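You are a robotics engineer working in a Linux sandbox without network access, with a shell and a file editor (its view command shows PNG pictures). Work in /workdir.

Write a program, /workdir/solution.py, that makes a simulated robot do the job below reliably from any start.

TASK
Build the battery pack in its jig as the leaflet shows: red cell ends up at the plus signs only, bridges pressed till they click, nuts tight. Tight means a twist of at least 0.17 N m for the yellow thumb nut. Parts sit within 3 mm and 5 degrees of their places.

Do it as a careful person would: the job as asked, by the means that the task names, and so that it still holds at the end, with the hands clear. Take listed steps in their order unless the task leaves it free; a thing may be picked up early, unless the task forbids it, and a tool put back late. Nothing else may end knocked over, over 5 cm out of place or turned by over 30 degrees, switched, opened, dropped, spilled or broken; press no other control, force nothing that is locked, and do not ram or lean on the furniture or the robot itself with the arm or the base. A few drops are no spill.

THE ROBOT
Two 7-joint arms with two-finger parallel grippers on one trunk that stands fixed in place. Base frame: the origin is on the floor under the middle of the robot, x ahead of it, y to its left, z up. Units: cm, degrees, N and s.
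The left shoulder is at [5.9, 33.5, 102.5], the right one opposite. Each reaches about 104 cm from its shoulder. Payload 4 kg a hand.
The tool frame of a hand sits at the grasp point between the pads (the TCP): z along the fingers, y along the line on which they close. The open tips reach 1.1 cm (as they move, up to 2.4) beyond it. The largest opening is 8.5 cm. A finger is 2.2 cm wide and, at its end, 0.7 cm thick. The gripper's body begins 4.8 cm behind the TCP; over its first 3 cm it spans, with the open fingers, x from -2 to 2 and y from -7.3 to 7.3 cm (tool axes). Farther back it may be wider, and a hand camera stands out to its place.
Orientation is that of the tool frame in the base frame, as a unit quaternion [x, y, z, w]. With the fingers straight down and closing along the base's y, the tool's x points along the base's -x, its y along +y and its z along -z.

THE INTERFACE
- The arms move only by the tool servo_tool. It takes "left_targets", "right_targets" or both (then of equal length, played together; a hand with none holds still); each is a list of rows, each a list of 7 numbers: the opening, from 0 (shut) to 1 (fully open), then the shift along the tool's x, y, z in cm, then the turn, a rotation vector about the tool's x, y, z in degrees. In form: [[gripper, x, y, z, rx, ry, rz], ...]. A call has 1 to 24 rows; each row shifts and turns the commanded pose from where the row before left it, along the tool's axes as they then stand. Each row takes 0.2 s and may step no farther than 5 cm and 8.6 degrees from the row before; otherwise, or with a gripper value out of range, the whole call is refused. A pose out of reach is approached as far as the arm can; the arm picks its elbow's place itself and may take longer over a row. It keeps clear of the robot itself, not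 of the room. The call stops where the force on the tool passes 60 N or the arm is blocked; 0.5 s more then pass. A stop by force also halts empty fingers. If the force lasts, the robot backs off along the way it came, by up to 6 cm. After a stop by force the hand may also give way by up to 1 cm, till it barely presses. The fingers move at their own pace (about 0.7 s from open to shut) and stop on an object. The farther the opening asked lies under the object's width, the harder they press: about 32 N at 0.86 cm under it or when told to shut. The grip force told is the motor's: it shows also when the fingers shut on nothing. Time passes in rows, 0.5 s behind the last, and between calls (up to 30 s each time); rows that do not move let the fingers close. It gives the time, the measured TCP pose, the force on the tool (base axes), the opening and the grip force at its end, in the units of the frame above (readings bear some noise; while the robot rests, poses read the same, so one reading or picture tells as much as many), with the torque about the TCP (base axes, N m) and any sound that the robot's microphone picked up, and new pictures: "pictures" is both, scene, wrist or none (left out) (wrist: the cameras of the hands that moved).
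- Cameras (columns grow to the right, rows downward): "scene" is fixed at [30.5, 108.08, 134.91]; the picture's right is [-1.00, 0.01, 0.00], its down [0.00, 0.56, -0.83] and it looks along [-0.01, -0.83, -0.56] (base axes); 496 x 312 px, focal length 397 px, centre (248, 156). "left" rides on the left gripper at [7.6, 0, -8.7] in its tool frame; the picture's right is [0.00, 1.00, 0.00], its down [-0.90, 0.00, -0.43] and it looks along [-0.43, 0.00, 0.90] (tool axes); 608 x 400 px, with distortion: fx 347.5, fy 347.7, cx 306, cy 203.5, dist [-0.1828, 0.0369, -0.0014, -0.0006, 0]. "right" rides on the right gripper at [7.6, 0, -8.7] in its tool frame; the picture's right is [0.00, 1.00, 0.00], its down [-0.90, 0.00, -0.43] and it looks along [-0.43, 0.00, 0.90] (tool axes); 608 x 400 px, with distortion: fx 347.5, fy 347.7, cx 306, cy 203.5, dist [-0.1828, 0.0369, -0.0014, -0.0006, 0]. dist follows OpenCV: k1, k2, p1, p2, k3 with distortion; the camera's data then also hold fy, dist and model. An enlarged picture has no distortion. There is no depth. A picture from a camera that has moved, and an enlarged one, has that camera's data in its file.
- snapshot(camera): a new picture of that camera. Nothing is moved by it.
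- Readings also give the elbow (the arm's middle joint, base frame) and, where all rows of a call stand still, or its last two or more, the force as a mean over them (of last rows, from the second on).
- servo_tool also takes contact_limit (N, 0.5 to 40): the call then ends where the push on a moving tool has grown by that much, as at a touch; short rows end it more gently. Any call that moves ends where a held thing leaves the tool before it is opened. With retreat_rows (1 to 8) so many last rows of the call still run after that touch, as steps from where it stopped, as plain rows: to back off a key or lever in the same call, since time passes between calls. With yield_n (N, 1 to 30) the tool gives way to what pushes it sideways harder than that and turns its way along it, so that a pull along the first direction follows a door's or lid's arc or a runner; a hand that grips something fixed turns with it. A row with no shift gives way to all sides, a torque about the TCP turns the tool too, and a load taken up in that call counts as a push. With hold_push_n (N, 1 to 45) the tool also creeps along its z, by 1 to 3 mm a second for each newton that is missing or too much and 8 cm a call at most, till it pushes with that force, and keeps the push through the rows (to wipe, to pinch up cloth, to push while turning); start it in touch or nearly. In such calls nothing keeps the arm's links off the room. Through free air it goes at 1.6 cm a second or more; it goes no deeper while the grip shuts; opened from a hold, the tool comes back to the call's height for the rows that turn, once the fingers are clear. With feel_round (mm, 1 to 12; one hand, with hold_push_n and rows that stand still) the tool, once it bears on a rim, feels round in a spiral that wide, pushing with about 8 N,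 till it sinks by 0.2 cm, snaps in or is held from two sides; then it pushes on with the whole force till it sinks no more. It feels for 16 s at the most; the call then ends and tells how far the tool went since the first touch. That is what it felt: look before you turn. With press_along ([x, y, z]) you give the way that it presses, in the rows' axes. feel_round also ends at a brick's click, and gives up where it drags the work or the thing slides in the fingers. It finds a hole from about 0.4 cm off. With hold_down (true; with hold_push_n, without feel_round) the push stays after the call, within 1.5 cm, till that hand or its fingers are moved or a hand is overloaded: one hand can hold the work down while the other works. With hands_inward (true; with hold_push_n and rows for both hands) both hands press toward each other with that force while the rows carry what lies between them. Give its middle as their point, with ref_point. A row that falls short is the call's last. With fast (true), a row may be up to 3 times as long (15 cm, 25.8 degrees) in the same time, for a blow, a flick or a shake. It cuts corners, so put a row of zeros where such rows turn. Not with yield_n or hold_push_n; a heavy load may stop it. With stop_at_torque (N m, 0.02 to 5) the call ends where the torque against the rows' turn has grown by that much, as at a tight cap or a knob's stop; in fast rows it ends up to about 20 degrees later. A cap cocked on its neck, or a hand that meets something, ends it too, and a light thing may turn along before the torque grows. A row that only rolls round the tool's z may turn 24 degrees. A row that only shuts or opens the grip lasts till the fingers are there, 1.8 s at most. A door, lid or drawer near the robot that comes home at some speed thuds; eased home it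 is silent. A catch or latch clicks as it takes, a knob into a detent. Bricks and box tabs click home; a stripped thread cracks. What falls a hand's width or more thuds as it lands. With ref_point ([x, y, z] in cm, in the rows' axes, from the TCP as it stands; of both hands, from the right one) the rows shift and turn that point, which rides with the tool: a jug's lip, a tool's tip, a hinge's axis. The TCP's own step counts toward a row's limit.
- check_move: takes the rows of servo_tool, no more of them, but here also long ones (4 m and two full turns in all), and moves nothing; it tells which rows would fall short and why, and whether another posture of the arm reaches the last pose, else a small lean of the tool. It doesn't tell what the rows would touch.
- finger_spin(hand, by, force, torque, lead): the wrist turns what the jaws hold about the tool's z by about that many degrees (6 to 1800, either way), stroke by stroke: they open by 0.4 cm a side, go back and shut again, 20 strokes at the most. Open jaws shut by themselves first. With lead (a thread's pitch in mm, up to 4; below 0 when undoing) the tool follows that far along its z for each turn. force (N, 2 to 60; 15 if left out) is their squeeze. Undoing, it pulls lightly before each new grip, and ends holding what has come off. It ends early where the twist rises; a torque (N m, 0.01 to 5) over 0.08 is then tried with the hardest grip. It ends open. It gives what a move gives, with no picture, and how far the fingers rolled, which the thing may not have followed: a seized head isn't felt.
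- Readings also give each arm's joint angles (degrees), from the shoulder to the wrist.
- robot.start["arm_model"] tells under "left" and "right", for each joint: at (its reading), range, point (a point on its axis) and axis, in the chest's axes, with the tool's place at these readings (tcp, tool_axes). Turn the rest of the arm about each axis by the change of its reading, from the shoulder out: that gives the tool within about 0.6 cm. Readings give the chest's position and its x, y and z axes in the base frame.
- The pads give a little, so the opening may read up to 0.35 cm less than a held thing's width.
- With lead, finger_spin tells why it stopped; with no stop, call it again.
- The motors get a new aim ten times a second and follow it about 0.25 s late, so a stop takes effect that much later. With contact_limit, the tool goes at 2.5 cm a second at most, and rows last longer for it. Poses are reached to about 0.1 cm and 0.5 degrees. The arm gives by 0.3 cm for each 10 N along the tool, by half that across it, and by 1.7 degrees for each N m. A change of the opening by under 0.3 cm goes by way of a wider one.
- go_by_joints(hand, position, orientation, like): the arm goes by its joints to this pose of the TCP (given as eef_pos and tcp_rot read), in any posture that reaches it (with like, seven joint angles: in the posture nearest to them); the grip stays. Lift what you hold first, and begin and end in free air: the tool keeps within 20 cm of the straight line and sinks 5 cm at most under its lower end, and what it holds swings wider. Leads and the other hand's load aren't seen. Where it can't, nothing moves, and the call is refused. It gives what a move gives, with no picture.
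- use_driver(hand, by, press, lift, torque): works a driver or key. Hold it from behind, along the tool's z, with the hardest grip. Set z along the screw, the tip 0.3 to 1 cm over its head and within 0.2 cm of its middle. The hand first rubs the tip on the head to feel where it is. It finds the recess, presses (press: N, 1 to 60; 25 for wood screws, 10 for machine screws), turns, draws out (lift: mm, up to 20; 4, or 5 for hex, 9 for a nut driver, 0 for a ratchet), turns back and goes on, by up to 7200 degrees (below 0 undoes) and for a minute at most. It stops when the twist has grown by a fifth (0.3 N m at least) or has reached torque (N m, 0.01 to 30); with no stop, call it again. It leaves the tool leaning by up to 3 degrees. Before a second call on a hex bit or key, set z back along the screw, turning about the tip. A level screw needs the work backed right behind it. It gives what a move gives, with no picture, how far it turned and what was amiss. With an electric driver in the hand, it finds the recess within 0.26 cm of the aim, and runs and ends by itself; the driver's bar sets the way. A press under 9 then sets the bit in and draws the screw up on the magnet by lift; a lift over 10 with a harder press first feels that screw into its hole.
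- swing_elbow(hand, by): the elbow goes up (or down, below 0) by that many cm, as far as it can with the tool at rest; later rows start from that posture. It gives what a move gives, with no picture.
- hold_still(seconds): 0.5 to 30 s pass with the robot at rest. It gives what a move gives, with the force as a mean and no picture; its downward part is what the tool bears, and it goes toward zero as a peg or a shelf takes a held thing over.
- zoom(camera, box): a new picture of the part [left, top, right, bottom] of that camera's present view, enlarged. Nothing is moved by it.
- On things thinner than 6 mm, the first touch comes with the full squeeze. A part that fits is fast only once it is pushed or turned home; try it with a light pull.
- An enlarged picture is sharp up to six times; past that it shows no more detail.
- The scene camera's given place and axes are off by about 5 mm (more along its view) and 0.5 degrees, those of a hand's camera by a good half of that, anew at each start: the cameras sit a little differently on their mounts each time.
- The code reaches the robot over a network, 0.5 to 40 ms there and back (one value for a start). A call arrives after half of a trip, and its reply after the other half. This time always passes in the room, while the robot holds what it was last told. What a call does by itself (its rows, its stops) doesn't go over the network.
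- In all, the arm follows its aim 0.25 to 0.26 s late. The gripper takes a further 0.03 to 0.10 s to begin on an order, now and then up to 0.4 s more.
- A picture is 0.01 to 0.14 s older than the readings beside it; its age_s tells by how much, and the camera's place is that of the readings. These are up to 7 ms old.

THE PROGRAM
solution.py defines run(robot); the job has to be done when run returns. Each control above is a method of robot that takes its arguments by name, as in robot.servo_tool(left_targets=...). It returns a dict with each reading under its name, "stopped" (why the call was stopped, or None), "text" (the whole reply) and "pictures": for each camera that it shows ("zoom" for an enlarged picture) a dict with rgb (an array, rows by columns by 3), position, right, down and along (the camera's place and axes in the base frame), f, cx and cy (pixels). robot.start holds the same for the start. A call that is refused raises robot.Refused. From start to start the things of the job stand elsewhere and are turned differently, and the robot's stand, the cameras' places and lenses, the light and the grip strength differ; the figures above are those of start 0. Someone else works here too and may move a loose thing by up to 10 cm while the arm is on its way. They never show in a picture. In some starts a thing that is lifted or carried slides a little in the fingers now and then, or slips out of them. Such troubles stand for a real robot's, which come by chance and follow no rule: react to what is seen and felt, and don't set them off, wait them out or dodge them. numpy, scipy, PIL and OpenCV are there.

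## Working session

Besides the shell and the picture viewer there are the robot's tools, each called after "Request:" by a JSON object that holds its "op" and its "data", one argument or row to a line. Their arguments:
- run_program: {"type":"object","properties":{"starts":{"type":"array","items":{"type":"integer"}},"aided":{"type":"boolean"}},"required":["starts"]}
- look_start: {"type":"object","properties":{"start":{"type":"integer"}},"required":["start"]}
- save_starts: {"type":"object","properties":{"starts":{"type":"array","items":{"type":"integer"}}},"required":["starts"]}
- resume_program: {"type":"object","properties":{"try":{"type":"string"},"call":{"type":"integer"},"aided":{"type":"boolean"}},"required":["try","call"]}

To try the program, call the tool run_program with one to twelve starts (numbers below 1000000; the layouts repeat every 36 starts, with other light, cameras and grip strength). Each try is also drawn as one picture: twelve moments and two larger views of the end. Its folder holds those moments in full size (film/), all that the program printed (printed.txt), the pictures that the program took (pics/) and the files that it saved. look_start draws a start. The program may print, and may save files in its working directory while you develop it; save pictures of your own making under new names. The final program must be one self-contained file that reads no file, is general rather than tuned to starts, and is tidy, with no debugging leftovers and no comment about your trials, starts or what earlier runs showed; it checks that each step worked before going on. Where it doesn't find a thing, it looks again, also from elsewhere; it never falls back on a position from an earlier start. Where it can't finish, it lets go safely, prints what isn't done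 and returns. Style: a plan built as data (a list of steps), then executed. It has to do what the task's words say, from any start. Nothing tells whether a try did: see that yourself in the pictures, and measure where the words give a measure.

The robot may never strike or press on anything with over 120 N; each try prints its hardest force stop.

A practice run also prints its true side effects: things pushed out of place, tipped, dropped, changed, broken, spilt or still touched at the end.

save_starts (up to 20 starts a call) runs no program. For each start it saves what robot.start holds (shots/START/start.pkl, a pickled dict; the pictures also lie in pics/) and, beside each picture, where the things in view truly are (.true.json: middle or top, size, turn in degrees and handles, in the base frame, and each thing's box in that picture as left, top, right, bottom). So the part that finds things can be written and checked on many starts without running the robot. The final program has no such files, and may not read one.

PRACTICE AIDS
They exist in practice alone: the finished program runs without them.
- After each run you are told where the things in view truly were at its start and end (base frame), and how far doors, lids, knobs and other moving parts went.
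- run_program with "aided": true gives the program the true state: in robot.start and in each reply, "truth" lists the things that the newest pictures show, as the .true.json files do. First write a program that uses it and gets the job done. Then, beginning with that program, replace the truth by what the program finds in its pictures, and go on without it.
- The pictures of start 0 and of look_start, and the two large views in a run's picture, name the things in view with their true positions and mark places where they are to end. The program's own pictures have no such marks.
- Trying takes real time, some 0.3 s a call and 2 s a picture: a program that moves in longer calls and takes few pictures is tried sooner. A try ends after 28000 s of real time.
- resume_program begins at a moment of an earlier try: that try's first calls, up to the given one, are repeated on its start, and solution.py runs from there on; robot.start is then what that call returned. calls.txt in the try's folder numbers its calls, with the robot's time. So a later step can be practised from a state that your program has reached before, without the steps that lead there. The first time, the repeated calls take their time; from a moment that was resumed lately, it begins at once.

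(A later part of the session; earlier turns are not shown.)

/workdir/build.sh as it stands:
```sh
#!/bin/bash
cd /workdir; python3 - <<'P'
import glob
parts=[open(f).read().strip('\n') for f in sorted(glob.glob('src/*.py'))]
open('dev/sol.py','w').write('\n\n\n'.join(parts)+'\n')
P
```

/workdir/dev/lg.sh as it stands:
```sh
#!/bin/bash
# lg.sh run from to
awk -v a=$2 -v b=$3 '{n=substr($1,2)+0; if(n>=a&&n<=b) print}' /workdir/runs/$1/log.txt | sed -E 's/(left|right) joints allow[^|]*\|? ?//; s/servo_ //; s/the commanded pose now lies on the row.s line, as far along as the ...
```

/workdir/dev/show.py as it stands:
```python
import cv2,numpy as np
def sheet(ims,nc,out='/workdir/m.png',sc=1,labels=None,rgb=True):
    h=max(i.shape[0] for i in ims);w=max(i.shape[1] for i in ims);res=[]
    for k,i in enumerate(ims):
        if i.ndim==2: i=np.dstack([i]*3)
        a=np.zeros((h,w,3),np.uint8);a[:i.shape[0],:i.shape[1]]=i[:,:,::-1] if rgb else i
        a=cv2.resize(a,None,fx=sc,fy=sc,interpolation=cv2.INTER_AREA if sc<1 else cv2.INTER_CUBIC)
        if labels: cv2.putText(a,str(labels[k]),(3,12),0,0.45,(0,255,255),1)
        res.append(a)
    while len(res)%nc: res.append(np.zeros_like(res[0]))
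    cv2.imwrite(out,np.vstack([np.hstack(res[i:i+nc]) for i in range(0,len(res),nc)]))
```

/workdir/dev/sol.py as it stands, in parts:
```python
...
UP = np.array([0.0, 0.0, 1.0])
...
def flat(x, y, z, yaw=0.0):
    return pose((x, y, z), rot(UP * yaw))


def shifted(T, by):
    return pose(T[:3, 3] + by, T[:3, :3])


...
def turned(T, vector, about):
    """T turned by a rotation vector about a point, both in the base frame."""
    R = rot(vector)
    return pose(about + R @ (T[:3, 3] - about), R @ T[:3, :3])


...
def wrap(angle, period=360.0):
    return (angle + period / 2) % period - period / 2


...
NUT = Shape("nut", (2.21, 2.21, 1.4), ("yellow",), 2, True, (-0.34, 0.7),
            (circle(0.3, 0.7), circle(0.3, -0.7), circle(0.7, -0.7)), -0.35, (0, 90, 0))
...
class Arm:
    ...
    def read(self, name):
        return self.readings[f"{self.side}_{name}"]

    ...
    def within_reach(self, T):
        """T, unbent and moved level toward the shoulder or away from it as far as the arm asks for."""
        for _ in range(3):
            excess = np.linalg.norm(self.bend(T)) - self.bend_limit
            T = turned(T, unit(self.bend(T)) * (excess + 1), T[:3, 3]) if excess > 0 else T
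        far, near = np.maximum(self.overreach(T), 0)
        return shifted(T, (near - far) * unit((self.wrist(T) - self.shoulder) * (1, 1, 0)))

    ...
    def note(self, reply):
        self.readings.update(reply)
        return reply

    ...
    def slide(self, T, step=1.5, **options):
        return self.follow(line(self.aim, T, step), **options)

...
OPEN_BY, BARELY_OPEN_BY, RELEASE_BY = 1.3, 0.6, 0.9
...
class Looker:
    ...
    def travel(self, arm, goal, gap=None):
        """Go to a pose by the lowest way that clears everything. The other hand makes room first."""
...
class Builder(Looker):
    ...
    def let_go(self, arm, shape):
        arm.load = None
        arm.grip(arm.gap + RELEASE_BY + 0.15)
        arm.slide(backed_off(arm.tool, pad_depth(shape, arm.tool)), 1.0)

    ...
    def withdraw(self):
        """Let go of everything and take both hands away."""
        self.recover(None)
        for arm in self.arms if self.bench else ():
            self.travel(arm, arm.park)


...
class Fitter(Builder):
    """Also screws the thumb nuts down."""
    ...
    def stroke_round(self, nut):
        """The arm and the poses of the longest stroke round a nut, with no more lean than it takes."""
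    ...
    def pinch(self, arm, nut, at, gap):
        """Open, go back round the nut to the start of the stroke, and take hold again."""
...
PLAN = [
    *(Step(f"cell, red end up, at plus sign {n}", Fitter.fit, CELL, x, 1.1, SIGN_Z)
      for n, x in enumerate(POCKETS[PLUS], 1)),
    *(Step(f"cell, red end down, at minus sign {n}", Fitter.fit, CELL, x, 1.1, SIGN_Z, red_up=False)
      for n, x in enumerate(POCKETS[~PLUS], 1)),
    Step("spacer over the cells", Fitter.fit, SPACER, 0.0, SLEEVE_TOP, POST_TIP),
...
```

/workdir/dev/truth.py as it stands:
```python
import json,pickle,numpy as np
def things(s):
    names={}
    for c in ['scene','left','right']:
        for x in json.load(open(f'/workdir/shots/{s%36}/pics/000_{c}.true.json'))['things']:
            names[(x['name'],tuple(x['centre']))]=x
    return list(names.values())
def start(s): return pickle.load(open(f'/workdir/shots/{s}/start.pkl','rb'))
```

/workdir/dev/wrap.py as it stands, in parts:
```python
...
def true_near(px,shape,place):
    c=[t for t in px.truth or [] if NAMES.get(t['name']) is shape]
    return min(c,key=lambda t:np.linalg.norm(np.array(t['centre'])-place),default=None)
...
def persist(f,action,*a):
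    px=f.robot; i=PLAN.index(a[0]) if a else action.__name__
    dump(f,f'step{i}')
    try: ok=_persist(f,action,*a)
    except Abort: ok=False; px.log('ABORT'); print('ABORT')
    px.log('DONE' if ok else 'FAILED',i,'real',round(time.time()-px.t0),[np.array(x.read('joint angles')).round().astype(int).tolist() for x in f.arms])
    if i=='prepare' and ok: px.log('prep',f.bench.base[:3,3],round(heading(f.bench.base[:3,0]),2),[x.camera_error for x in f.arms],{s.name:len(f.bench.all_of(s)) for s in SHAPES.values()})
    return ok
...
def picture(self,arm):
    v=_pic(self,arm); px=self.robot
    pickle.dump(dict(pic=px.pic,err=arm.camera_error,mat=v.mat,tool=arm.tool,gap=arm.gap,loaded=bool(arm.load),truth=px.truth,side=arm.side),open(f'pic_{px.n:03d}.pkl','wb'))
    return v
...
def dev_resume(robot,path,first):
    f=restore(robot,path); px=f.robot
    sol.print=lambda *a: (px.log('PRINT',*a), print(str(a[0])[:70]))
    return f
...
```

```bash
cd /workdir; head -c 1500 runs/053_start256/calls.txt; echo; tail -5 runs/053_start256/calls.txt | cut -c1-300; df -h /workdir | tail -1; du -sh runs
```

```text
1 1.6 s servo_tool
2 2.6 s hold_still
3 2.6 s snapshot
4 8.0 s servo_tool
5 9.1 s servo_tool
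6 10.9 s servo_tool
7 11.9 s hold_still
8 11.9 s snapshot
9 20.0 s servo_tool
10 21.1 s hold_still
11 21.1 s snapshot
12 22.7 s servo_tool
13 23.7 s hold_still
14 23.7 s snapshot
15 26.3 s servo_tool
16 27.4 s hold_still
17 27.4 s snapshot
18 30.3 s servo_tool
19 31.3 s hold_still
20 31.3 s snapshot
21 34.2 s servo_tool
22 35.2 s hold_still
23 35.2 s snapshot
24 37.7 s servo_tool
25 38.7 s hold_still
26 38.8 s snapshot
27 43.3 s servo_tool
28 49.4 s servo_tool
29 50.2 s servo_tool
30 51.2 s hold_still
31 51.2 s snapshot
32 54.6 s servo_tool
33 55.7 s hold_still
34 55.7 s snapshot
35 58.5 s servo_tool
36 59.6 s hold_still
37 59.6 s snapshot
38 62.4 s servo_tool
39 63.5 s hold_still
40 63.5 s snapshot
41 66.3 s servo_tool
42 67.3 s hold_still
43 67.3 s snapshot
44 83.0 s servo_tool
45 84.1 s hold_still
46 84.1 s snapshot
47 86.7 s servo_tool
48 87.7 s hold_still
49 87.8 s snapshot
50 89.2 s servo_tool
51 91.2 s servo_tool
52 92.1 s servo_tool
53 93.2 s servo_tool
54 98.2 s servo_tool
55 99.2 s hold_still
56 99.2 s snapshot
57 100.5 s servo_tool
58 101.4 s servo_tool
59 104.7 s servo_tool
60 105.6 s servo_tool
61 106.9 s servo_tool
62 108.0 s hold_still
63 108.0 s snapshot
64 114.0 s servo_tool
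65 117.4 s servo_tool
66 118.4 s hold_still
67 118.5 s snapshot
68 121.1 s servo_tool
69 122.2 s hold_still
70 122.2 s snapshot
71 123.7 s servo_tool
72 125.6 s servo_tool
73 126.7 s servo_tool
74
544 934.1 s servo_tool
545 935.4 s servo_tool
546 937.6 s swing_elbow
547 943.0 s servo_tool
548 943.7 s servo_tool
/dev/vda        252G   18G   64G  22% /
17G	runs
```

```bash
cd /workdir; for r in 264 262; do echo == $r; f=runs/053_start$r/log.txt; for k in 11 12; do n=$(grep "DONE $k " $f | sed -E 's/\[([0-9]+) .*/\1/'); dev/lg.sh 053_start$r $((n-10)) $((n-2)) M 250 | grep "turn\|grip" ; echo; done; done
```

```text
== 264
[363 570s] pinch>grip l 1 [67.14,2.71,86.81] F [-0.3,0.1,0.1] M [0.03,0.02,0.0] g 2.3 9.6 
[365 572s] turn l 12 {stop_at_torque: 0.1} [67.13,2.66,86.69] F [0.1,-0.4,0.3] M [-0.05,-0.01,-0.09] g 2.25 8.7 stopped in row 4 : the torque grew by the amount asked; the commanded pose is now the measured one
[366 573s] pinch>grip l 1 [67.13,2.66,86.7] F [-0.2,0.3,0.2] M [0.0,-0.02,0.04] g 3.47 0.0 
[367 575s] pinch>turn l 4 [67.11,2.58,86.64] F [1.5,-0.2,-0.3] M [-0.02,0.01,-0.01] g 3.47 0.1 
[369 576s] pinch>grip l 1 [67.13,2.81,86.83] F [1.1,0.9,0.1] M [-0.01,-0.04,0.01] g 2.28 19.5 
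[370 581s] turn l 24 {stop_at_torque: np.float64(0.22999999999999998)} [67.17,2.84,86.84] F [0.6,0.4,0.2] M [0.01,-0.03,-0.1] g 2.25 20.1 stopped in row 11 : the torque grew by the amount asked; the commanded pose is now the measured one
[371 583s] turn l 6 [67.2,2.87,86.84] F [2.5,0.9,-0.7] M [0.0,-0.06,0.21] g 2.3 19.7 

[447 720s] pinch>grip l 1 [55.97,-8.36,86.88] F [-0.8,0.1,1.9] M [0.0,0.03,-0.02] g 2.28 9.2 
[449 723s] turn l 12 {stop_at_torque: 0.1} [55.92,-8.41,86.64] F [0.7,-0.3,-0.2] M [-0.09,0.02,-0.04] g 2.23 9.3 stopped in row 5 : the torque grew by the amount asked; the commanded pose is now the measured one
[450 724s] pinch>grip l 1 [55.91,-8.41,86.64] F [-0.1,-0.4,-0.4] M [-0.03,-0.03,-0.01] g 3.47 0.0 
[451 726s] pinch>turn l 4 [55.88,-8.5,86.68] F [0.0,0.3,0.0] M [0.06,-0.01,-0.02] g 3.47 0.1 
[453 728s] pinch>grip l 1 [55.98,-8.4,86.78] F [0.1,0.6,0.2] M [0.0,0.02,-0.04] g 2.23 20.2 
[454 732s] turn l 24 {stop_at_torque: np.float64(0.27999999999999997)} [55.96,-8.33,86.77] F [-0.1,0.4,0.5] M [0.04,-0.03,-0.03] g 2.23 19.8 stopped in row 10 : the torque grew by the amount asked; the commanded pose is now the measured one
[455 734s] turn l 6 [55.98,-8.31,86.77] F [0.3,0.0,0.5] M [0.03,-0.02,0.12] g 2.3 19.7 

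== 262
[347 532s] pinch>grip l 1 [45.54,39.39,86.78] F [0.6,0.7,-0.1] M [0.0,0.02,0.02] g 2.31 12.2 
[349 534s] turn l 12 {stop_at_torque: 0.1} [45.44,39.28,86.64] F [0.9,-1.3,0.4] M [-0.08,-0.09,-0.07] g 2.31 13.4 stopped in row 4 : the torque grew by the amount asked; the commanded pose is now the measured one
[350 535s] pinch>grip l 1 [45.46,39.34,86.62] F [0.8,0.5,0.5] M [0.01,0.0,0.0] g 3.54 0.1 
[351 537s] pinch>turn l 3 [45.56,39.27,86.73] F [0.7,0.1,0.0] M [0.01,0.05,-0.02] g 3.54 0.1 
[353 538s] pinch>grip l 1 [45.38,39.47,86.8] F [1.1,1.8,-0.5] M [0.03,-0.04,0.01] g 2.28 38.3 
[354 543s] turn l 24 {stop_at_torque: np.float64(0.22999999999999998)} [45.43,39.45,86.8] F [-1.2,0.4,0.6] M [0.03,0.0,-0.17] g 2.28 38.6 stopped in row 9 : the torque grew by the amount asked; the commanded pose is now the measured one
[355 544s] turn l 6 [45.46,39.51,86.8] F [1.5,1.0,-0.7] M [0.04,-0.09,0.13] g 2.28 39.4 

[432 675s] pinch>grip l 1 [45.47,23.67,86.75] F [0.4,0.8,0.4] M [0.0,-0.04,-0.01] g 2.3 12.7 
[434 677s] turn l 12 {stop_at_torque: 0.1} [45.46,23.65,86.57] F [-0.7,-0.9,1.3] M [-0.06,-0.01,0.01] g 2.3 12.5 stopped in row 4 : the torque grew by the amount asked; the commanded pose is now the measured one
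[435 678s] pinch>grip l 1 [45.53,23.73,86.59] F [0.4,-0.1,1.1] M [0.03,0.0,-0.01] g 3.52 0.1 
[436 680s] pinch>turn l 3 [45.53,23.62,86.58] F [0.0,0.4,0.2] M [0.03,0.02,-0.01] g 3.52 0.1 
[438 682s] pinch>grip l 1 [45.44,23.6,86.67] F [0.2,0.5,-0.1] M [0.0,-0.03,-0.05] g 2.22 38.7 
[439 686s] turn l 24 {stop_at_torque: np.float64(0.29)} [45.46,23.62,86.67] F [0.8,-1.0,0.2] M [-0.01,-0.01,-0.12] g 2.22 38.6 stopped in row 9 : the torque grew by the amount asked; the commanded pose is now the measured one
[440 688s] turn l 6 [45.43,23.64,86.67] F [-0.2,-1.4,0.1] M [-0.01,-0.03,0.39] g 2.22 38.8 
```

```bash
cd /workdir; ls runs/053_start264/state_*withdraw* runs/053_start262/state_*withdraw*; cat > dev/nutproof.py <<'E'
import sys; sys.path.insert(0,'/workdir/dev')
from wrap import *
def prove(robot,run):
    f=dev_resume(robot,glob.glob(f'/workdir/runs/{run}/state_*withdraw.pkl')[0],0); px=f.robot
    for nut in [p for p in f.bench.fitted if p.shape is NUT]:
        arm,stroke=f.stroke_round(nut); start=stroke[0]
        f.travel(arm,arm.within_reach(shifted(start,UP*4)),NUT.size[0]+OPEN_BY)
        arm.slide(start,0.5,contact_limit=4)
        def yaw():
            f.picture(arm); t=true_near(px,NUT,nut.place); return t and t['yaw']
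        def twist(): return round(float(np.mean([px.hold_still(seconds=1)[arm.side+'_torque'][2] for _ in range(4)])),2)
        out=[('open',twist(),yaw())]
        f.pinch(arm,nut,start,0); out.append(('grip',twist(),yaw()))
        first=arm.aim
        for deg in (1,2,3,4,6,8,11):
            T=first@flat(0,0,0,deg) if first[2,2]<-0.998 else turned(first,-UP*deg,nut.place)
            rows=arm.rows([T],0); r=arm.note(px.servo_tool(**{arm.side+'_targets':rows})); arm.aim=T
            out.append((deg,r[arm.side+'_torque'][2],twist(),yaw()))
        print(out); f.let_go(arm,NUT)
E
cat > solution.py <<'E'
import sys; sys.path.insert(0,'/workdir/dev')
from nutproof import prove
def run(robot): prove(robot,'053_start264')
E
```

```text
runs/053_start262/state_442_stepwithdraw.pkl
runs/053_start264/state_457_stepwithdraw.pkl
```

Request:
{"op": "resume_program", "data": {
  "try": "053_start264",
  "call": 457,
  "aided": true
}}

```text
start 264: the program ran to its end; ended at 903 s after 139 calls; force stops 0; side effects: none; picture: runs/054_start264/film.png
truly, at the start (base frame, cm): purple cell middle [69.3, 12.5, 77.4], turned -38.0 degrees; purple cell middle [68.2, 22.3, 77.8], turned -135.0 degrees; purple cell middle [59.4, 27.9, 77.4], turned -73.0 degrees; purple cell middle [64.3, 18.3, 77.8], turned -135.0 degrees; purple cell middle [55.8, 2.9, 77.4], turned -16.0 degrees; purple cell middle [62.3, 16.3, 77.8], turned -135.0 degrees; cell spacer middle [43.4, -0.6, 74.7], turned -24.0 degrees; pack hood middle [47.6, -20.9, 75.1], turned 139.0 degrees; link bridge middle [76.4, 18.7, 74.9], turned -105.0 degrees; link bridge middle [74.5, -4.4, 74.9], turned -125.0 degrees; link bridge middle [84.0, 11.6, 74.9], turned 73.0 degrees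; yellow thumb nut middle [35.3, -8.2, 74.9], turned -170.0 degrees; yellow thumb nut middle [55.7, -14.9, 74.9], turned 11.0 degrees; pack base middle [61.5, -2.8, 79.9], turned -135.0 degrees
truly, at the end (base frame, cm): cell spacer middle [61.5, -2.9, 81.7], turned 44.0 degrees; pack hood middle [61.5, -2.8, 83.1], turned -136.0 degrees; yellow thumb nut middle [55.9, -8.4, 84.7], turned 177.0 degrees; yellow thumb nut middle [67.1, 2.7, 84.7], turned -2.0 degrees; pack base middle [61.5, -2.9, 79.9], turned -135.0 degrees; leaflet middle [83.2, -22.0, 87.5], turned -139.0 degrees
[('open', 0.01, 1.0), ('grip', 0.02, 1.0), (1, 0.19, 0.05, 1.0), (2, 0.18, 0.08, 0.0), (3, 0.23, 0.08, 0.0), (4, 0.19, 0.09, -1.0), (6, 0.23, 0.07, -1.0), (8, 0.2, 0.09, -2.0), (11, 0.2, 0.07, -2.0)]
[('open', 0.01, 179.0), ('grip', 0.01, 179.0), (1, 0.19, 0.05, 179.0), (2, 0.17, 0.08, 179.0), (3, 0.18, 0.04, 178.0), (4, 0.15, 0.08, 178.0), (6, 0.17, 0.07, 178.0), (8, 0.09, 0.06, 178.0), (11, 0.15, 0.07, 177.0)]
```

```bash
cd /workdir; ls runs/053_start264/state_*step1[12].pkl runs/053_start262/state_*step1[12].pkl; cat > dev/nutangle.py <<'E'
import sys; sys.path.insert(0,'/workdir/dev')
from wrap import *
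log=[]
_turn=Fitter.turn
def yaw(f,arm,nut):
    f.robot.snapshot(camera=arm.side); t=true_near(f.robot,NUT,nut.place); return t['yaw'],t['centre'][2]
def turn(self,arm,nut,degrees,row,**o):
    if degrees<0 or arm.gap>NUT.size[0]+0.5: return _turn(self,arm,nut,degrees,row,**o)
    a=yaw(self,arm,nut); r=_turn(self,arm,nut,degrees,row,**o); m=arm.read('torque')[2]; b=yaw(self,arm,nut)
    log.append((round(r[0]),r[1],a[0],b[0],b[1],m)); return r
Fitter.turn=turn
def measure(robot,run):
    f=dev_resume(robot,glob.glob(f'/workdir/runs/{run}/state_*step11.pkl')[0],0)
    for i in (11,12):
        log.clear(); ok=sol.persist(f,PLAN[i].action,PLAN[i])
        first=log[0][2]
        print(i,ok,'grip N',max(a.read('finger_force') for a in f.arms),'first yaw',first,'strokes',len(log))
        for l in log[-4:]: print('   hand',l[0],'stop',l[1],'past seat',wrap(first-l[2]),'->',wrap(first-l[3]),'z',l[4],'M',l[5])
E
cat > solution.py <<'E'
import sys; sys.path.insert(0,'/workdir/dev')
from nutangle import measure
def run(robot): measure(robot,'053_start264')
E
for d in runs/053_*; do echo -n "$(basename $d | cut -c10-):$(grep ' turn ' $d/log.txt | tail -1 | sed -E 's/.* g [0-9.]+ ([0-9.]+).*/\1/') "; done
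```

```text
runs/053_start262/state_272_step11.pkl
runs/053_start262/state_357_step12.pkl
runs/053_start264/state_289_step11.pkl
runs/053_start264/state_373_step12.pkl
254:43.1 255:20.4 256:39.5 257:43.0 258:25.9 259:40.9 260:30.8 261:29.8 262:38.8 263:30.0 264:19.7 265:23.3 
```

Request:
{"op": "resume_program", "data": {
  "try": "053_start264",
  "call": 289,
  "aided": true
}}

```text
start 264: the program ran to its end; ended at 763 s after 213 calls; force stops 0; side effects: none; picture: runs/055_start264/film.png
truly, at the start (base frame, cm): purple cell middle [69.3, 12.5, 77.4], turned -38.0 degrees; purple cell middle [68.2, 22.3, 77.8], turned -135.0 degrees; purple cell middle [59.4, 27.9, 77.4], turned -73.0 degrees; purple cell middle [64.3, 18.3, 77.8], turned -135.0 degrees; purple cell middle [55.8, 2.9, 77.4], turned -16.0 degrees; purple cell middle [62.3, 16.3, 77.8], turned -135.0 degrees; cell spacer middle [43.4, -0.6, 74.7], turned -24.0 degrees; pack hood middle [47.6, -20.9, 75.1], turned 139.0 degrees; link bridge middle [76.4, 18.7, 74.9], turned -105.0 degrees; link bridge middle [74.5, -4.4, 74.9], turned -125.0 degrees; link bridge middle [84.0, 11.6, 74.9], turned 73.0 degrees; yellow thumb nut middle [35.3, -8.2, 74.9], turned -170.0 degrees; yellow thumb nut middle [55.7, -14.9, 74.9], turned 11.0 degrees; pack base middle [61.5, -2.8, 79.9], turned -135.0 degrees
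truly, at the end (base frame, cm): cell spacer middle [61.6, -2.8, 81.7], turned 45.0 degrees; pack hood middle [61.6, -2.8, 83.1], turned -135.0 degrees; yellow thumb nut middle [55.9, -8.4, 84.7], turned -180.0 degrees; yellow thumb nut middle [67.2, 2.7, 84.7], turned 0.0 degrees; pack base middle [61.5, -2.8, 79.9], turned -135.0 degrees; leaflet middle [83.2, -22.0, 87.5], turned -139.0 degrees
11 True grip N 0.1 first yaw 25.0 strokes 11
   hand 264 stop False past seat 43.0 -> -53.0 z 84.7 M 0.04
   hand 66 stop True past seat -53.0 -> 4.0 z 84.7 M -0.04
   hand 35 stop True past seat 4.0 -> 24.0 z 84.7 M -0.04
   hand 12 stop False past seat 24.0 -> 25.0 z 84.7 M 0.16
12 True grip N 0.1 first yaw -151.0 strokes 11
   hand 264 stop False past seat 40.0 -> -55.0 z 84.7 M -0.03
   hand 66 stop True past seat -55.0 -> 6.0 z 84.7 M -0.01
   hand 45 stop True past seat 6.0 -> 25.0 z 84.7 M -0.09
   hand 12 stop False past seat 25.0 -> 29.0 z 84.7 M 0.09
```

```bash
cd /workdir; ./build.sh && cp dev/sol.py solution.py && cp dev/sol.py dev/final_v4.py; python3 -c "
import runpy; m=runpy.run_path('solution.py'); print(len(m['PLAN']),'steps')"; wc -l solution.py; head -14 solution.py; python3 dev/lint.py | tail -2
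```

```text
13 steps
2101 solution.py
"""Builds the six-cell battery pack in its jig. Units: cm, degrees, N, s."""

import itertools
import math
from contextlib import suppress
from copy import copy
from dataclasses import dataclass, replace
from functools import cached_property

import cv2
import numpy as np
from scipy.optimize import least_squares
from scipy.spatial.transform import Rotation

unknown attrs set()
long lines []
```

Request:
{"op": "run_program", "data": {
  "starts": [302,303,304,305,306,307,308,309,310,311,312,313]
}}

```text
start 302: the program ran to its end; ended at 725 s after 447 calls; force stops 0; side effects: none; picture: runs/056_start302/film.png
truly, at the start (base frame, cm): purple cell middle [51.5, 10.3, 77.4], turned -3.0 degrees; purple cell middle [64.7, 11.7, 77.8], turned -135.0 degrees; purple cell middle [44.6, -6.2, 77.4], turned 24.0 degrees; purple cell middle [60.7, 7.7, 77.8], turned -135.0 degrees; purple cell middle [49.4, 3.7, 77.4], turned 12.0 degrees; purple cell middle [58.8, 5.7, 77.8], turned -135.0 degrees; cell spacer middle [33.1, -12.5, 74.7], turned 56.0 degrees; pack hood middle [42.0, -19.0, 75.1], turned -128.0 degrees; link bridge middle [70.4, 3.9, 74.9], turned -169.0 degrees; link bridge middle [64.2, 2.8, 74.9], turned -48.0 degrees; link bridge middle [73.5, -2.8, 74.9], turned 95.0 degrees; yellow thumb nut middle [47.2, -26.1, 74.9], turned 52.0 degrees; yellow thumb nut middle [50.1, -29.1, 74.9], turned -140.0 degrees; pack base middle [58.0, -13.4, 79.9], turned -135.0 degrees; leaflet middle [77.0, -27.4, 87.5], turned -135.0 degrees
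truly, at the end (base frame, cm): purple cell middle [55.5, -15.9, 78.5], turned -33.0 degrees; purple cell middle [53.9, -17.5, 78.5], turned -76.0 degrees; purple cell middle [57.1, -14.3, 78.5], turned -150.0 degrees; purple cell middle [58.8, -12.7, 78.5], turned -4.0 degrees; cell spacer middle [57.9, -13.5, 81.7], turned 45.0 degrees; pack hood middle [58.0, -13.5, 83.1], turned -135.0 degrees; link bridge middle [57.9, -13.5, 82.6], turned -136.0 degrees; link bridge middle [61.2, -10.2, 82.6], turned -135.0 degrees; yellow thumb nut middle [52.3, -19.0, 84.7], turned 36.0 degrees; yellow thumb nut middle [63.6, -7.9, 84.7], turned -153.0 degrees
The pack is built.

start 303: the program ran to its end; ended at 695 s after 442 calls; force stops 0; side effects: none; picture: runs/056_start303/film.png
truly, at the start (base frame, cm): purple cell middle [35.3, 15.4, 77.2], turned -36.0 degrees; purple cell middle [37.5, 9.0, 77.8], turned -90.0 degrees; purple cell middle [42.9, -0.9, 77.4], turned 40.0 degrees; purple cell middle [37.5, 3.4, 77.8], turned -90.0 degrees; purple cell middle [43.6, -9.8, 77.4], turned 32.0 degrees; purple cell middle [37.5, 0.6, 77.8], turned -90.0 degrees; cell spacer middle [29.0, 0.4, 74.7], turned 100.0 degrees; pack hood middle [36.7, -24.6, 75.1], turned 70.0 degrees; link bridge middle [57.8, 3.5, 74.9], turned -91.0 degrees; link bridge middle [51.8, 10.3, 74.9], turned 158.0 degrees; link bridge middle [58.8, 16.7, 74.7], turned -18.0 degrees; yellow thumb nut middle [51.6, -27.6, 74.9], turned -21.0 degrees; yellow thumb nut middle [57.3, -17.7, 74.9], turned -145.0 degrees; pack base middle [50.5, -13.5, 79.9], turned -90.0 degrees; leaflet middle [72.9, -16.7, 87.5], turned -83.0 degrees
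truly, at the end (base frame, cm): purple cell middle [50.5, -19.2, 78.5], turned -120.0 degrees; cell spacer middle [50.5, -13.4, 81.7], turned 90.0 degrees; pack hood middle [50.5, -13.4, 83.1], turned 90.0 degrees; yellow thumb nut middle [50.5, -21.4, 84.7], turned -37.0 degrees; yellow thumb nut middle [50.5, -5.6, 84.7], turned -160.0 degrees; speaker shell middle [57.5, 72.0, 76.6], turned -90.0 degrees; blue speaker cell middle [57.9, 50.5, 75.7], turned -90.0 degrees
The pack is built.

start 304: the program ran to its end; ended at 820 s after 501 calls; force stops 0; side effects: none; picture: runs/056_start304/film.png
truly, at the start (base frame, cm): purple cell middle [59.9, 22.3, 77.4], turned -172.0 degrees; purple cell middle [68.2, 22.3, 77.8], turned -135.0 degrees; purple cell middle [58.1, 4.2, 77.4], turned 46.0 degrees; purple cell middle [64.3, 18.3, 77.8], turned -135.0 degrees; purple cell middle [62.5, 5.9, 77.4], turned -109.0 degrees; purple cell middle [62.3, 16.3, 77.8], turned -135.0 degrees; cell spacer middle [35.0, -1.1, 74.7], turned -143.0 degrees; pack hood middle [46.2, -5.2, 75.1], turned -156.0 degrees; link bridge middle [71.5, 10.1, 74.9], turned -25.0 degrees; link bridge middle [78.9, 2.1, 74.9], turned 70.0 degrees; link bridge middle [81.8, 19.3, 74.7], turned 35.0 degrees; yellow thumb nut middle [65.1, -7.2, 74.9], turned 103.0 degrees; yellow thumb nut middle [55.3, -18.0, 74.9], turned -3.0 degrees; pack base middle [61.5, -2.8, 79.9], turned -135.0 degrees; leaflet middle [80.7, -21.6, 87.5], turned -133.0 degrees
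truly, at the end (base frame, cm): purple cell middle [57.4, -6.9, 78.5], turned -166.0 degrees; cell spacer middle [61.6, -2.8, 81.7], turned -135.0 degrees; pack hood middle [61.5, -2.8, 83.1], turned -136.0 degrees; link bridge middle [58.3, -6.0, 82.6], turned 44.0 degrees; yellow thumb nut middle [55.9, -8.4, 84.7], turned 77.0 degrees; yellow thumb nut middle [67.2, 2.7, 84.7], turned -19.0 degrees
The pack is built.

start 305: the program ran to its end; ended at 729 s after 457 calls; force stops 0; side effects: none; picture: runs/056_start305/film.png
truly, at the start (base frame, cm): purple cell middle [63.0, 23.2, 77.4], turned 60.0 degrees; purple cell middle [68.2, 22.3, 77.8], turned -135.0 degrees; purple cell middle [55.4, 7.5, 77.4], turned 17.0 degrees; purple cell middle [64.3, 18.3, 77.8], turned -135.0 degrees; purple cell middle [63.9, 10.7, 77.4], turned 40.0 degrees; purple cell middle [62.3, 16.3, 77.8], turned -135.0 degrees; cell spacer middle [42.0, 5.5, 74.7], turned -150.0 degrees; pack hood middle [47.3, -3.6, 75.1], turned -139.0 degrees; link bridge middle [72.2, 17.9, 74.9], turned 79.0 degrees; link bridge middle [74.0, 8.3, 74.9], turned -110.0 degrees; link bridge middle [79.1, 12.2, 74.9], turned -47.0 degrees; yellow thumb nut middle [51.8, -15.5, 74.9], turned 129.0 degrees; yellow thumb nut middle [49.9, -11.1, 74.9], turned -142.0 degrees; pack base middle [61.5, -2.8, 79.9], turned -135.0 degrees; leaflet middle [81.9, -22.6, 87.5], turned -126.0 degrees
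truly, at the end (base frame, cm): purple cell middle [57.4, -6.9, 78.5], turned -166.0 degrees; cell spacer middle [61.5, -2.9, 81.7], turned -135.0 degrees; pack hood middle [61.5, -2.9, 83.1], turned -135.0 degrees; yellow thumb nut middle [67.1, 2.7, 84.7], turned 128.0 degrees; yellow thumb nut middle [55.9, -8.4, 84.7], turned -173.0 degrees
The pack is built.

start 306: the program ran to its end; ended at 787 s after 490 calls; force stops 0; side effects: none; picture: runs/056_start306/film.png
truly, at the start (base frame, cm): purple cell middle [63.7, 28.4, 77.4], turned 98.0 degrees; purple cell middle [71.8, 25.8, 77.8], turned -135.0 degrees; purple cell middle [51.8, 10.6, 77.4], turned 141.0 degrees; purple cell middle [67.8, 21.8, 77.8], turned -135.0 degrees; purple cell middle [59.8, 11.6, 77.4], turned -156.0 degrees; purple cell middle [65.8, 19.9, 77.8], turned -135.0 degrees; cell spacer middle [41.3, 1.0, 74.7], turned -123.0 degrees; pack hood middle [53.0, -2.6, 75.1], turned -138.0 degrees; link bridge middle [67.0, 13.1, 74.9], turned -32.0 degrees; link bridge middle [75.6, 17.6, 74.9], turned -153.0 degrees; link bridge middle [88.7, 18.5, 74.7], turned -155.0 degrees; yellow thumb nut middle [61.6, -13.8, 74.9], turned 48.0 degrees; yellow thumb nut middle [53.9, -17.3, 74.9], turned -162.0 degrees; pack base middle [65.1, 0.7, 79.9], turned -135.0 degrees
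truly, at the end (base frame, cm): purple cell middle [69.2, 4.8, 78.5], turned 145.0 degrees; purple cell middle [60.9, -3.4, 78.5], turned -168.0 degrees; purple cell middle [62.6, -1.7, 78.5], turned 141.0 degrees; purple cell middle [64.2, -0.1, 78.5], turned -151.0 degrees; purple cell middle [65.9, 1.5, 78.5], turned -156.0 degrees; purple cell middle [67.5, 3.1, 78.5], turned -136.0 degrees; cell spacer middle [65.1, 0.7, 81.7], turned -135.0 degrees; pack hood middle [65.1, 0.7, 83.1], turned -135.0 degrees; yellow thumb nut middle [59.4, -4.9, 84.7], turned 28.0 degrees; yellow thumb nut middle [70.7, 6.2, 84.7], turned 178.0 degrees
Trouble: the bridge slipped out of the fingers.
The pack is built.

start 307: the program ran to its end; ended at 765 s after 479 calls; force stops 0; side effects: none; picture: runs/056_start307/film.png
truly, at the start (base frame, cm): purple cell middle [72.6, 10.2, 77.4], turned 28.0 degrees; purple cell middle [68.2, 22.3, 77.8], turned -135.0 degrees; purple cell middle [59.7, 3.9, 77.4], turned 130.0 degrees; purple cell middle [64.3, 18.3, 77.8], turned -135.0 degrees; purple cell middle [60.7, 8.7, 77.4], turned -150.0 degrees; purple cell middle [62.3, 16.3, 77.8], turned -135.0 degrees; cell spacer middle [39.6, 3.1, 74.7], turned -144.0 degrees; pack hood middle [47.0, -3.0, 75.1], turned -123.0 degrees; link bridge middle [76.9, 19.9, 74.9], turned -161.0 degrees; link bridge middle [80.6, 14.7, 74.9], turned -178.0 degrees; link bridge middle [83.3, 0.3, 74.9], turned -113.0 degrees; yellow thumb nut middle [65.2, -19.2, 74.9], turned 134.0 degrees; yellow thumb nut middle [71.4, -12.1, 74.9], turned 25.0 degrees; pack base middle [61.5, -2.8, 79.9], turned -135.0 degrees
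truly, at the end (base frame, cm): cell spacer middle [61.5, -2.8, 81.7], turned -136.0 degrees; pack hood middle [61.6, -2.9, 83.1], turned -135.0 degrees; yellow thumb nut middle [55.9, -8.4, 84.7], turned 118.0 degrees; yellow thumb nut middle [67.1, 2.7, 84.7], turned 12.0 degrees
The pack is built.

start 308: the program ran to its end; ended at 805 s after 480 calls; force stops 0; side effects: none; picture: runs/056_start308/film.png
truly, at the start (base frame, cm): purple cell middle [58.8, 20.4, 77.4], turned 67.0 degrees; purple cell middle [68.2, 22.3, 77.8], turned -135.0 degrees; purple cell middle [59.4, 7.4, 77.4], turned -91.0 degrees; purple cell middle [64.3, 18.3, 77.8], turned -135.0 degrees; purple cell middle [53.8, 6.7, 77.4], turned 42.0 degrees; purple cell middle [62.3, 16.3, 77.8], turned -135.0 degrees; cell spacer middle [38.1, -0.3, 74.7], turned -165.0 degrees; pack hood middle [48.3, -4.8, 75.1], turned -135.0 degrees; link bridge middle [65.0, 9.3, 74.9], turned 24.0 degrees; link bridge middle [72.9, 9.4, 74.9], turned 46.0 degrees; link bridge middle [82.1, 4.7, 74.9], turned -101.0 degrees; yellow thumb nut middle [46.1, -21.0, 74.9], turned 37.0 degrees; yellow thumb nut middle [51.9, -22.6, 74.9], turned -134.0 degrees; pack base middle [61.5, -2.8, 79.9], turned -135.0 degrees; leaflet middle [79.4, -23.8, 87.5], turned -121.0 degrees
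truly, at the end (base frame, cm): purple cell middle [57.4, -6.9, 78.5], turned -165.0 degrees; cell spacer middle [61.5, -2.8, 81.7], turned -135.0 degrees; pack hood middle [61.5, -2.9, 83.1], turned -135.0 degrees; yellow thumb nut middle [67.1, 2.7, 84.7], turned 34.0 degrees; yellow thumb nut middle [55.9, -8.4, 84.7], turned -149.0 degrees
The pack is built.

start 309: the program ran to its end; ended at 769 s after 478 calls; force stops 0; side effects: none; picture: runs/056_start309/film.png
truly, at the start (base frame, cm): purple cell middle [83.0, 19.9, 77.4], turned 38.0 degrees; purple cell middle [71.8, 25.8, 77.8], turned -135.0 degrees; purple cell middle [50.8, 13.1, 77.4], turned -111.0 degrees; purple cell middle [67.8, 21.8, 77.8], turned -135.0 degrees; purple cell middle [57.0, 20.6, 77.4], turned 98.0 degrees; purple cell middle [65.8, 19.9, 77.8], turned -135.0 degrees; cell spacer middle [38.2, 2.8, 74.7], turned -130.0 degrees; pack hood middle [49.1, 0.5, 75.1], turned -133.0 degrees; link bridge middle [76.5, 18.8, 74.9], turned 70.0 degrees; link bridge middle [70.7, 15.8, 74.9], turned -117.0 degrees; link bridge middle [82.4, 14.1, 74.9], turned 113.0 degrees; yellow thumb nut middle [50.6, -8.5, 74.9], turned -45.0 degrees; yellow thumb nut middle [49.8, -15.9, 74.9], turned -126.0 degrees; leaflet middle [73.0, -13.5, 87.5], turned -133.0 degrees; pack base middle [65.1, 0.7, 79.9], turned -135.0 degrees
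truly, at the end (base frame, cm): cell spacer middle [65.1, 0.7, 81.7], turned -135.0 degrees; pack hood middle [65.1, 0.8, 83.1], turned -135.0 degrees; yellow thumb nut middle [70.7, 6.3, 84.7], turned -54.0 degrees; yellow thumb nut middle [59.5, -4.8, 84.7], turned -134.0 degrees
The pack is built.

start 310: the program ran to its end; ended at 788 s after 486 calls; force stops 0; side effects: none; picture: runs/056_start310/film.png
truly, at the start (base frame, cm): purple cell middle [57.5, 25.7, 77.4], turned -76.0 degrees; purple cell middle [68.2, 22.3, 77.8], turned -135.0 degrees; purple cell middle [55.9, 14.3, 77.4], turned 180.0 degrees; purple cell middle [64.3, 18.3, 77.8], turned -135.0 degrees; purple cell middle [44.4, 12.8, 77.4], turned 169.0 degrees; purple cell middle [62.3, 16.3, 77.8], turned -135.0 degrees; cell spacer middle [38.0, 2.3, 74.7], turned -128.0 degrees; pack hood middle [46.8, -5.8, 75.1], turned 28.0 degrees; link bridge middle [68.6, 13.8, 74.9], turned -1.0 degrees; link bridge middle [76.4, 3.3, 74.9], turned -143.0 degrees; link bridge middle [86.9, 15.9, 74.7], turned -122.0 degrees; yellow thumb nut middle [63.1, -11.9, 74.9], turned 128.0 degrees; yellow thumb nut middle [53.5, -15.0, 74.9], turned -5.0 degrees; pack base middle [61.5, -2.8, 79.9], turned -135.0 degrees; leaflet middle [80.4, -23.1, 87.5], turned -123.0 degrees
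truly, at the end (base frame, cm): purple cell middle [59.0, -5.3, 78.5], turned -105.0 degrees; purple cell middle [57.4, -6.9, 78.5], turned -166.0 degrees; purple cell middle [65.6, 1.3, 78.5], turned -121.0 degrees; purple cell middle [60.7, -3.6, 78.5], turned -150.0 degrees; purple cell middle [62.4, -2.0, 78.5], turned 169.0 degrees; purple cell middle [64.0, -0.4, 78.5], turned -135.0 degrees; cell spacer middle [61.5, -2.8, 81.7], turned -135.0 degrees; pack hood middle [61.6, -2.8, 83.1], turned 45.0 degrees; yellow thumb nut middle [55.9, -8.4, 84.7], turned 98.0 degrees; yellow thumb nut middle [67.1, 2.7, 84.7], turned -9.0 degrees
The pack is built.

start 311: the program ran to its end; ended at 786 s after 484 calls; force stops 0; side effects: none; picture: runs/056_start311/film.png
truly, at the start (base frame, cm): purple cell middle [64.6, 9.3, 77.4], turned -46.0 degrees; purple cell middle [68.2, 22.3, 77.8], turned -135.0 degrees; purple cell middle [55.9, 14.4, 77.4], turned 113.0 degrees; purple cell middle [64.3, 18.3, 77.8], turned -135.0 degrees; purple cell middle [47.9, 9.3, 77.4], turned 3.0 degrees; purple cell middle [62.3, 16.3, 77.8], turned -135.0 degrees; cell spacer middle [38.6, 0.1, 74.7], turned -162.0 degrees; pack hood middle [73.3, -6.4, 75.1], turned 36.0 degrees; link bridge middle [81.2, 17.4, 74.7], turned -47.0 degrees; link bridge middle [73.3, 10.3, 74.9], turned -98.0 degrees; link bridge middle [85.0, 8.4, 74.9], turned -145.0 degrees; yellow thumb nut middle [45.8, -13.6, 74.9], turned 55.0 degrees; yellow thumb nut middle [48.8, -24.6, 74.9], turned 85.0 degrees; pack base middle [61.5, -2.8, 79.9], turned -135.0 degrees
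truly, at the end (base frame, cm): purple cell middle [57.4, -6.9, 78.5], turned -165.0 degrees; cell spacer middle [61.5, -2.8, 81.7], turned -135.0 degrees; pack hood middle [61.5, -2.8, 83.1], turned 45.0 degrees; yellow thumb nut middle [67.1, 2.7, 84.7], turned 38.0 degrees; yellow thumb nut middle [55.9, -8.4, 84.7], turned 73.0 degrees
Trouble: the bridge slipped out of the fingers.
The pack is built.

start 312: the program ran to its end; ended at 978 s after 576 calls; force stops 0; side effects: none; picture: runs/056_start312/film.png
truly, at the start (base frame, cm): purple cell middle [74.5, 24.0, 77.2], turned 83.0 degrees; purple cell middle [68.2, 22.3, 77.8], turned -135.0 degrees; purple cell middle [56.6, 9.1, 77.4], turned 174.0 degrees; purple cell middle [64.3, 18.3, 77.8], turned -135.0 degrees; purple cell middle [55.8, 15.2, 77.4], turned 0.0 degrees; purple cell middle [62.3, 16.3, 77.8], turned -135.0 degrees; cell spacer middle [41.4, 5.3, 74.7], turned -126.0 degrees; pack hood middle [45.1, -6.7, 75.1], turned 59.0 degrees; link bridge middle [73.7, 16.7, 74.9], turned -111.0 degrees; link bridge middle [79.0, 1.8, 74.9], turned -101.0 degrees; link bridge middle [85.7, 10.6, 74.9], turned 91.0 degrees; yellow thumb nut middle [51.7, -14.9, 74.9], turned 6.0 degrees; yellow thumb nut middle [54.7, -29.0, 74.9], turned 94.0 degrees; pack base middle [61.5, -2.8, 79.9], turned -135.0 degrees; leaflet middle [78.4, -25.3, 87.5], turned -131.0 degrees
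truly, at the end (base frame, cm): cell spacer middle [61.5, -2.8, 81.7], turned -135.0 degrees; pack hood middle [61.6, -2.8, 83.1], turned 45.0 degrees; yellow thumb nut middle [67.1, 2.7, 84.7], turned -13.0 degrees; yellow thumb nut middle [55.9, -8.4, 84.7], turned 80.0 degrees
Trouble: the spacer won't go home.
Trouble: the spacer slipped out of the fingers.
The pack is built.

start 313: the program ran to its end; ended at 917 s after 558 calls; force stops 0; side effects: none; picture: runs/056_start313/film.png
truly, at the start (base frame, cm): purple cell middle [64.4, 30.9, 77.4], turned 51.0 degrees; purple cell middle [75.3, 29.3, 77.8], turned -135.0 degrees; purple cell middle [61.8, 15.4, 77.4], turned -63.0 degrees; purple cell middle [71.4, 25.4, 77.8], turned -135.0 degrees; purple cell middle [59.1, 23.0, 77.4], turned -69.0 degrees; purple cell middle [69.4, 23.4, 77.8], turned -135.0 degrees; cell spacer middle [46.5, 10.3, 74.7], turned -160.0 degrees; pack hood middle [52.7, 2.6, 75.1], turned -134.0 degrees; link bridge middle [78.7, 22.4, 74.9], turned 46.0 degrees; link bridge middle [93.7, 24.6, 74.7], turned 56.0 degrees; link bridge middle [94.1, 5.5, 74.9], turned -44.0 degrees; yellow thumb nut middle [60.3, -14.7, 74.9], turned 47.0 degrees; yellow thumb nut middle [70.0, -5.8, 74.9], turned 29.0 degrees; pack base middle [68.6, 4.2, 79.9], turned -135.0 degrees
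truly, at the end (base frame, cm): purple cell middle [72.7, 8.3, 78.5], turned 96.0 degrees; purple cell middle [64.5, 0.2, 78.5], turned -165.0 degrees; purple cell middle [69.4, 5.1, 78.5], turned -63.0 degrees; purple cell middle [67.8, 3.4, 78.5], turned -150.0 degrees; purple cell middle [66.2, 1.8, 78.5], turned -85.0 degrees; purple cell middle [71.1, 6.7, 78.5], turned -135.0 degrees; cell spacer middle [68.6, 4.3, 81.7], turned -135.0 degrees; pack hood middle [68.6, 4.2, 83.1], turned -135.0 degrees; yellow thumb nut middle [74.2, 9.8, 84.7], turned 0.0 degrees; yellow thumb nut middle [63.0, -1.3, 84.7], turned 0.0 degrees
Trouble: the bridge slipped out of the fingers.
The pack is built.
```

```bash
cd /workdir; cmp solution.py dev/final_v4.py && cmp solution.py runs/056_start302/solution.py && echo same; ls runs/056_start302/pics | head -6; for d in runs/056_*; do echo -n "$(basename $d) $(ls $d/pics/*.png | wc -l) | "; done; echo; python3 - <<'E'
import sys,glob; sys.path.insert(0,'dev')
import cv2
from show import sheet
ims=[];L=[]
for d in sorted(glob.glob('runs/056_*')):
    im=cv2.imread(d+'/film.png'); ims.append(im[600:,:640]); L.append(d[-3:])
sheet(ims,3,labels=L,sc=0.85,rgb=False)
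E
```

```text
same
000_left.json
000_left.png
000_right.json
000_right.png
000_scene.json
000_scene.png
056_start302 70 | 056_start303 69 | 056_start304 85 | 056_start305 75 | 056_start306 80 | 056_start307 78 | 056_start308 76 | 056_start309 79 | 056_start310 80 | 056_start311 80 | 056_start312 98 | 056_start313 83 | 
```

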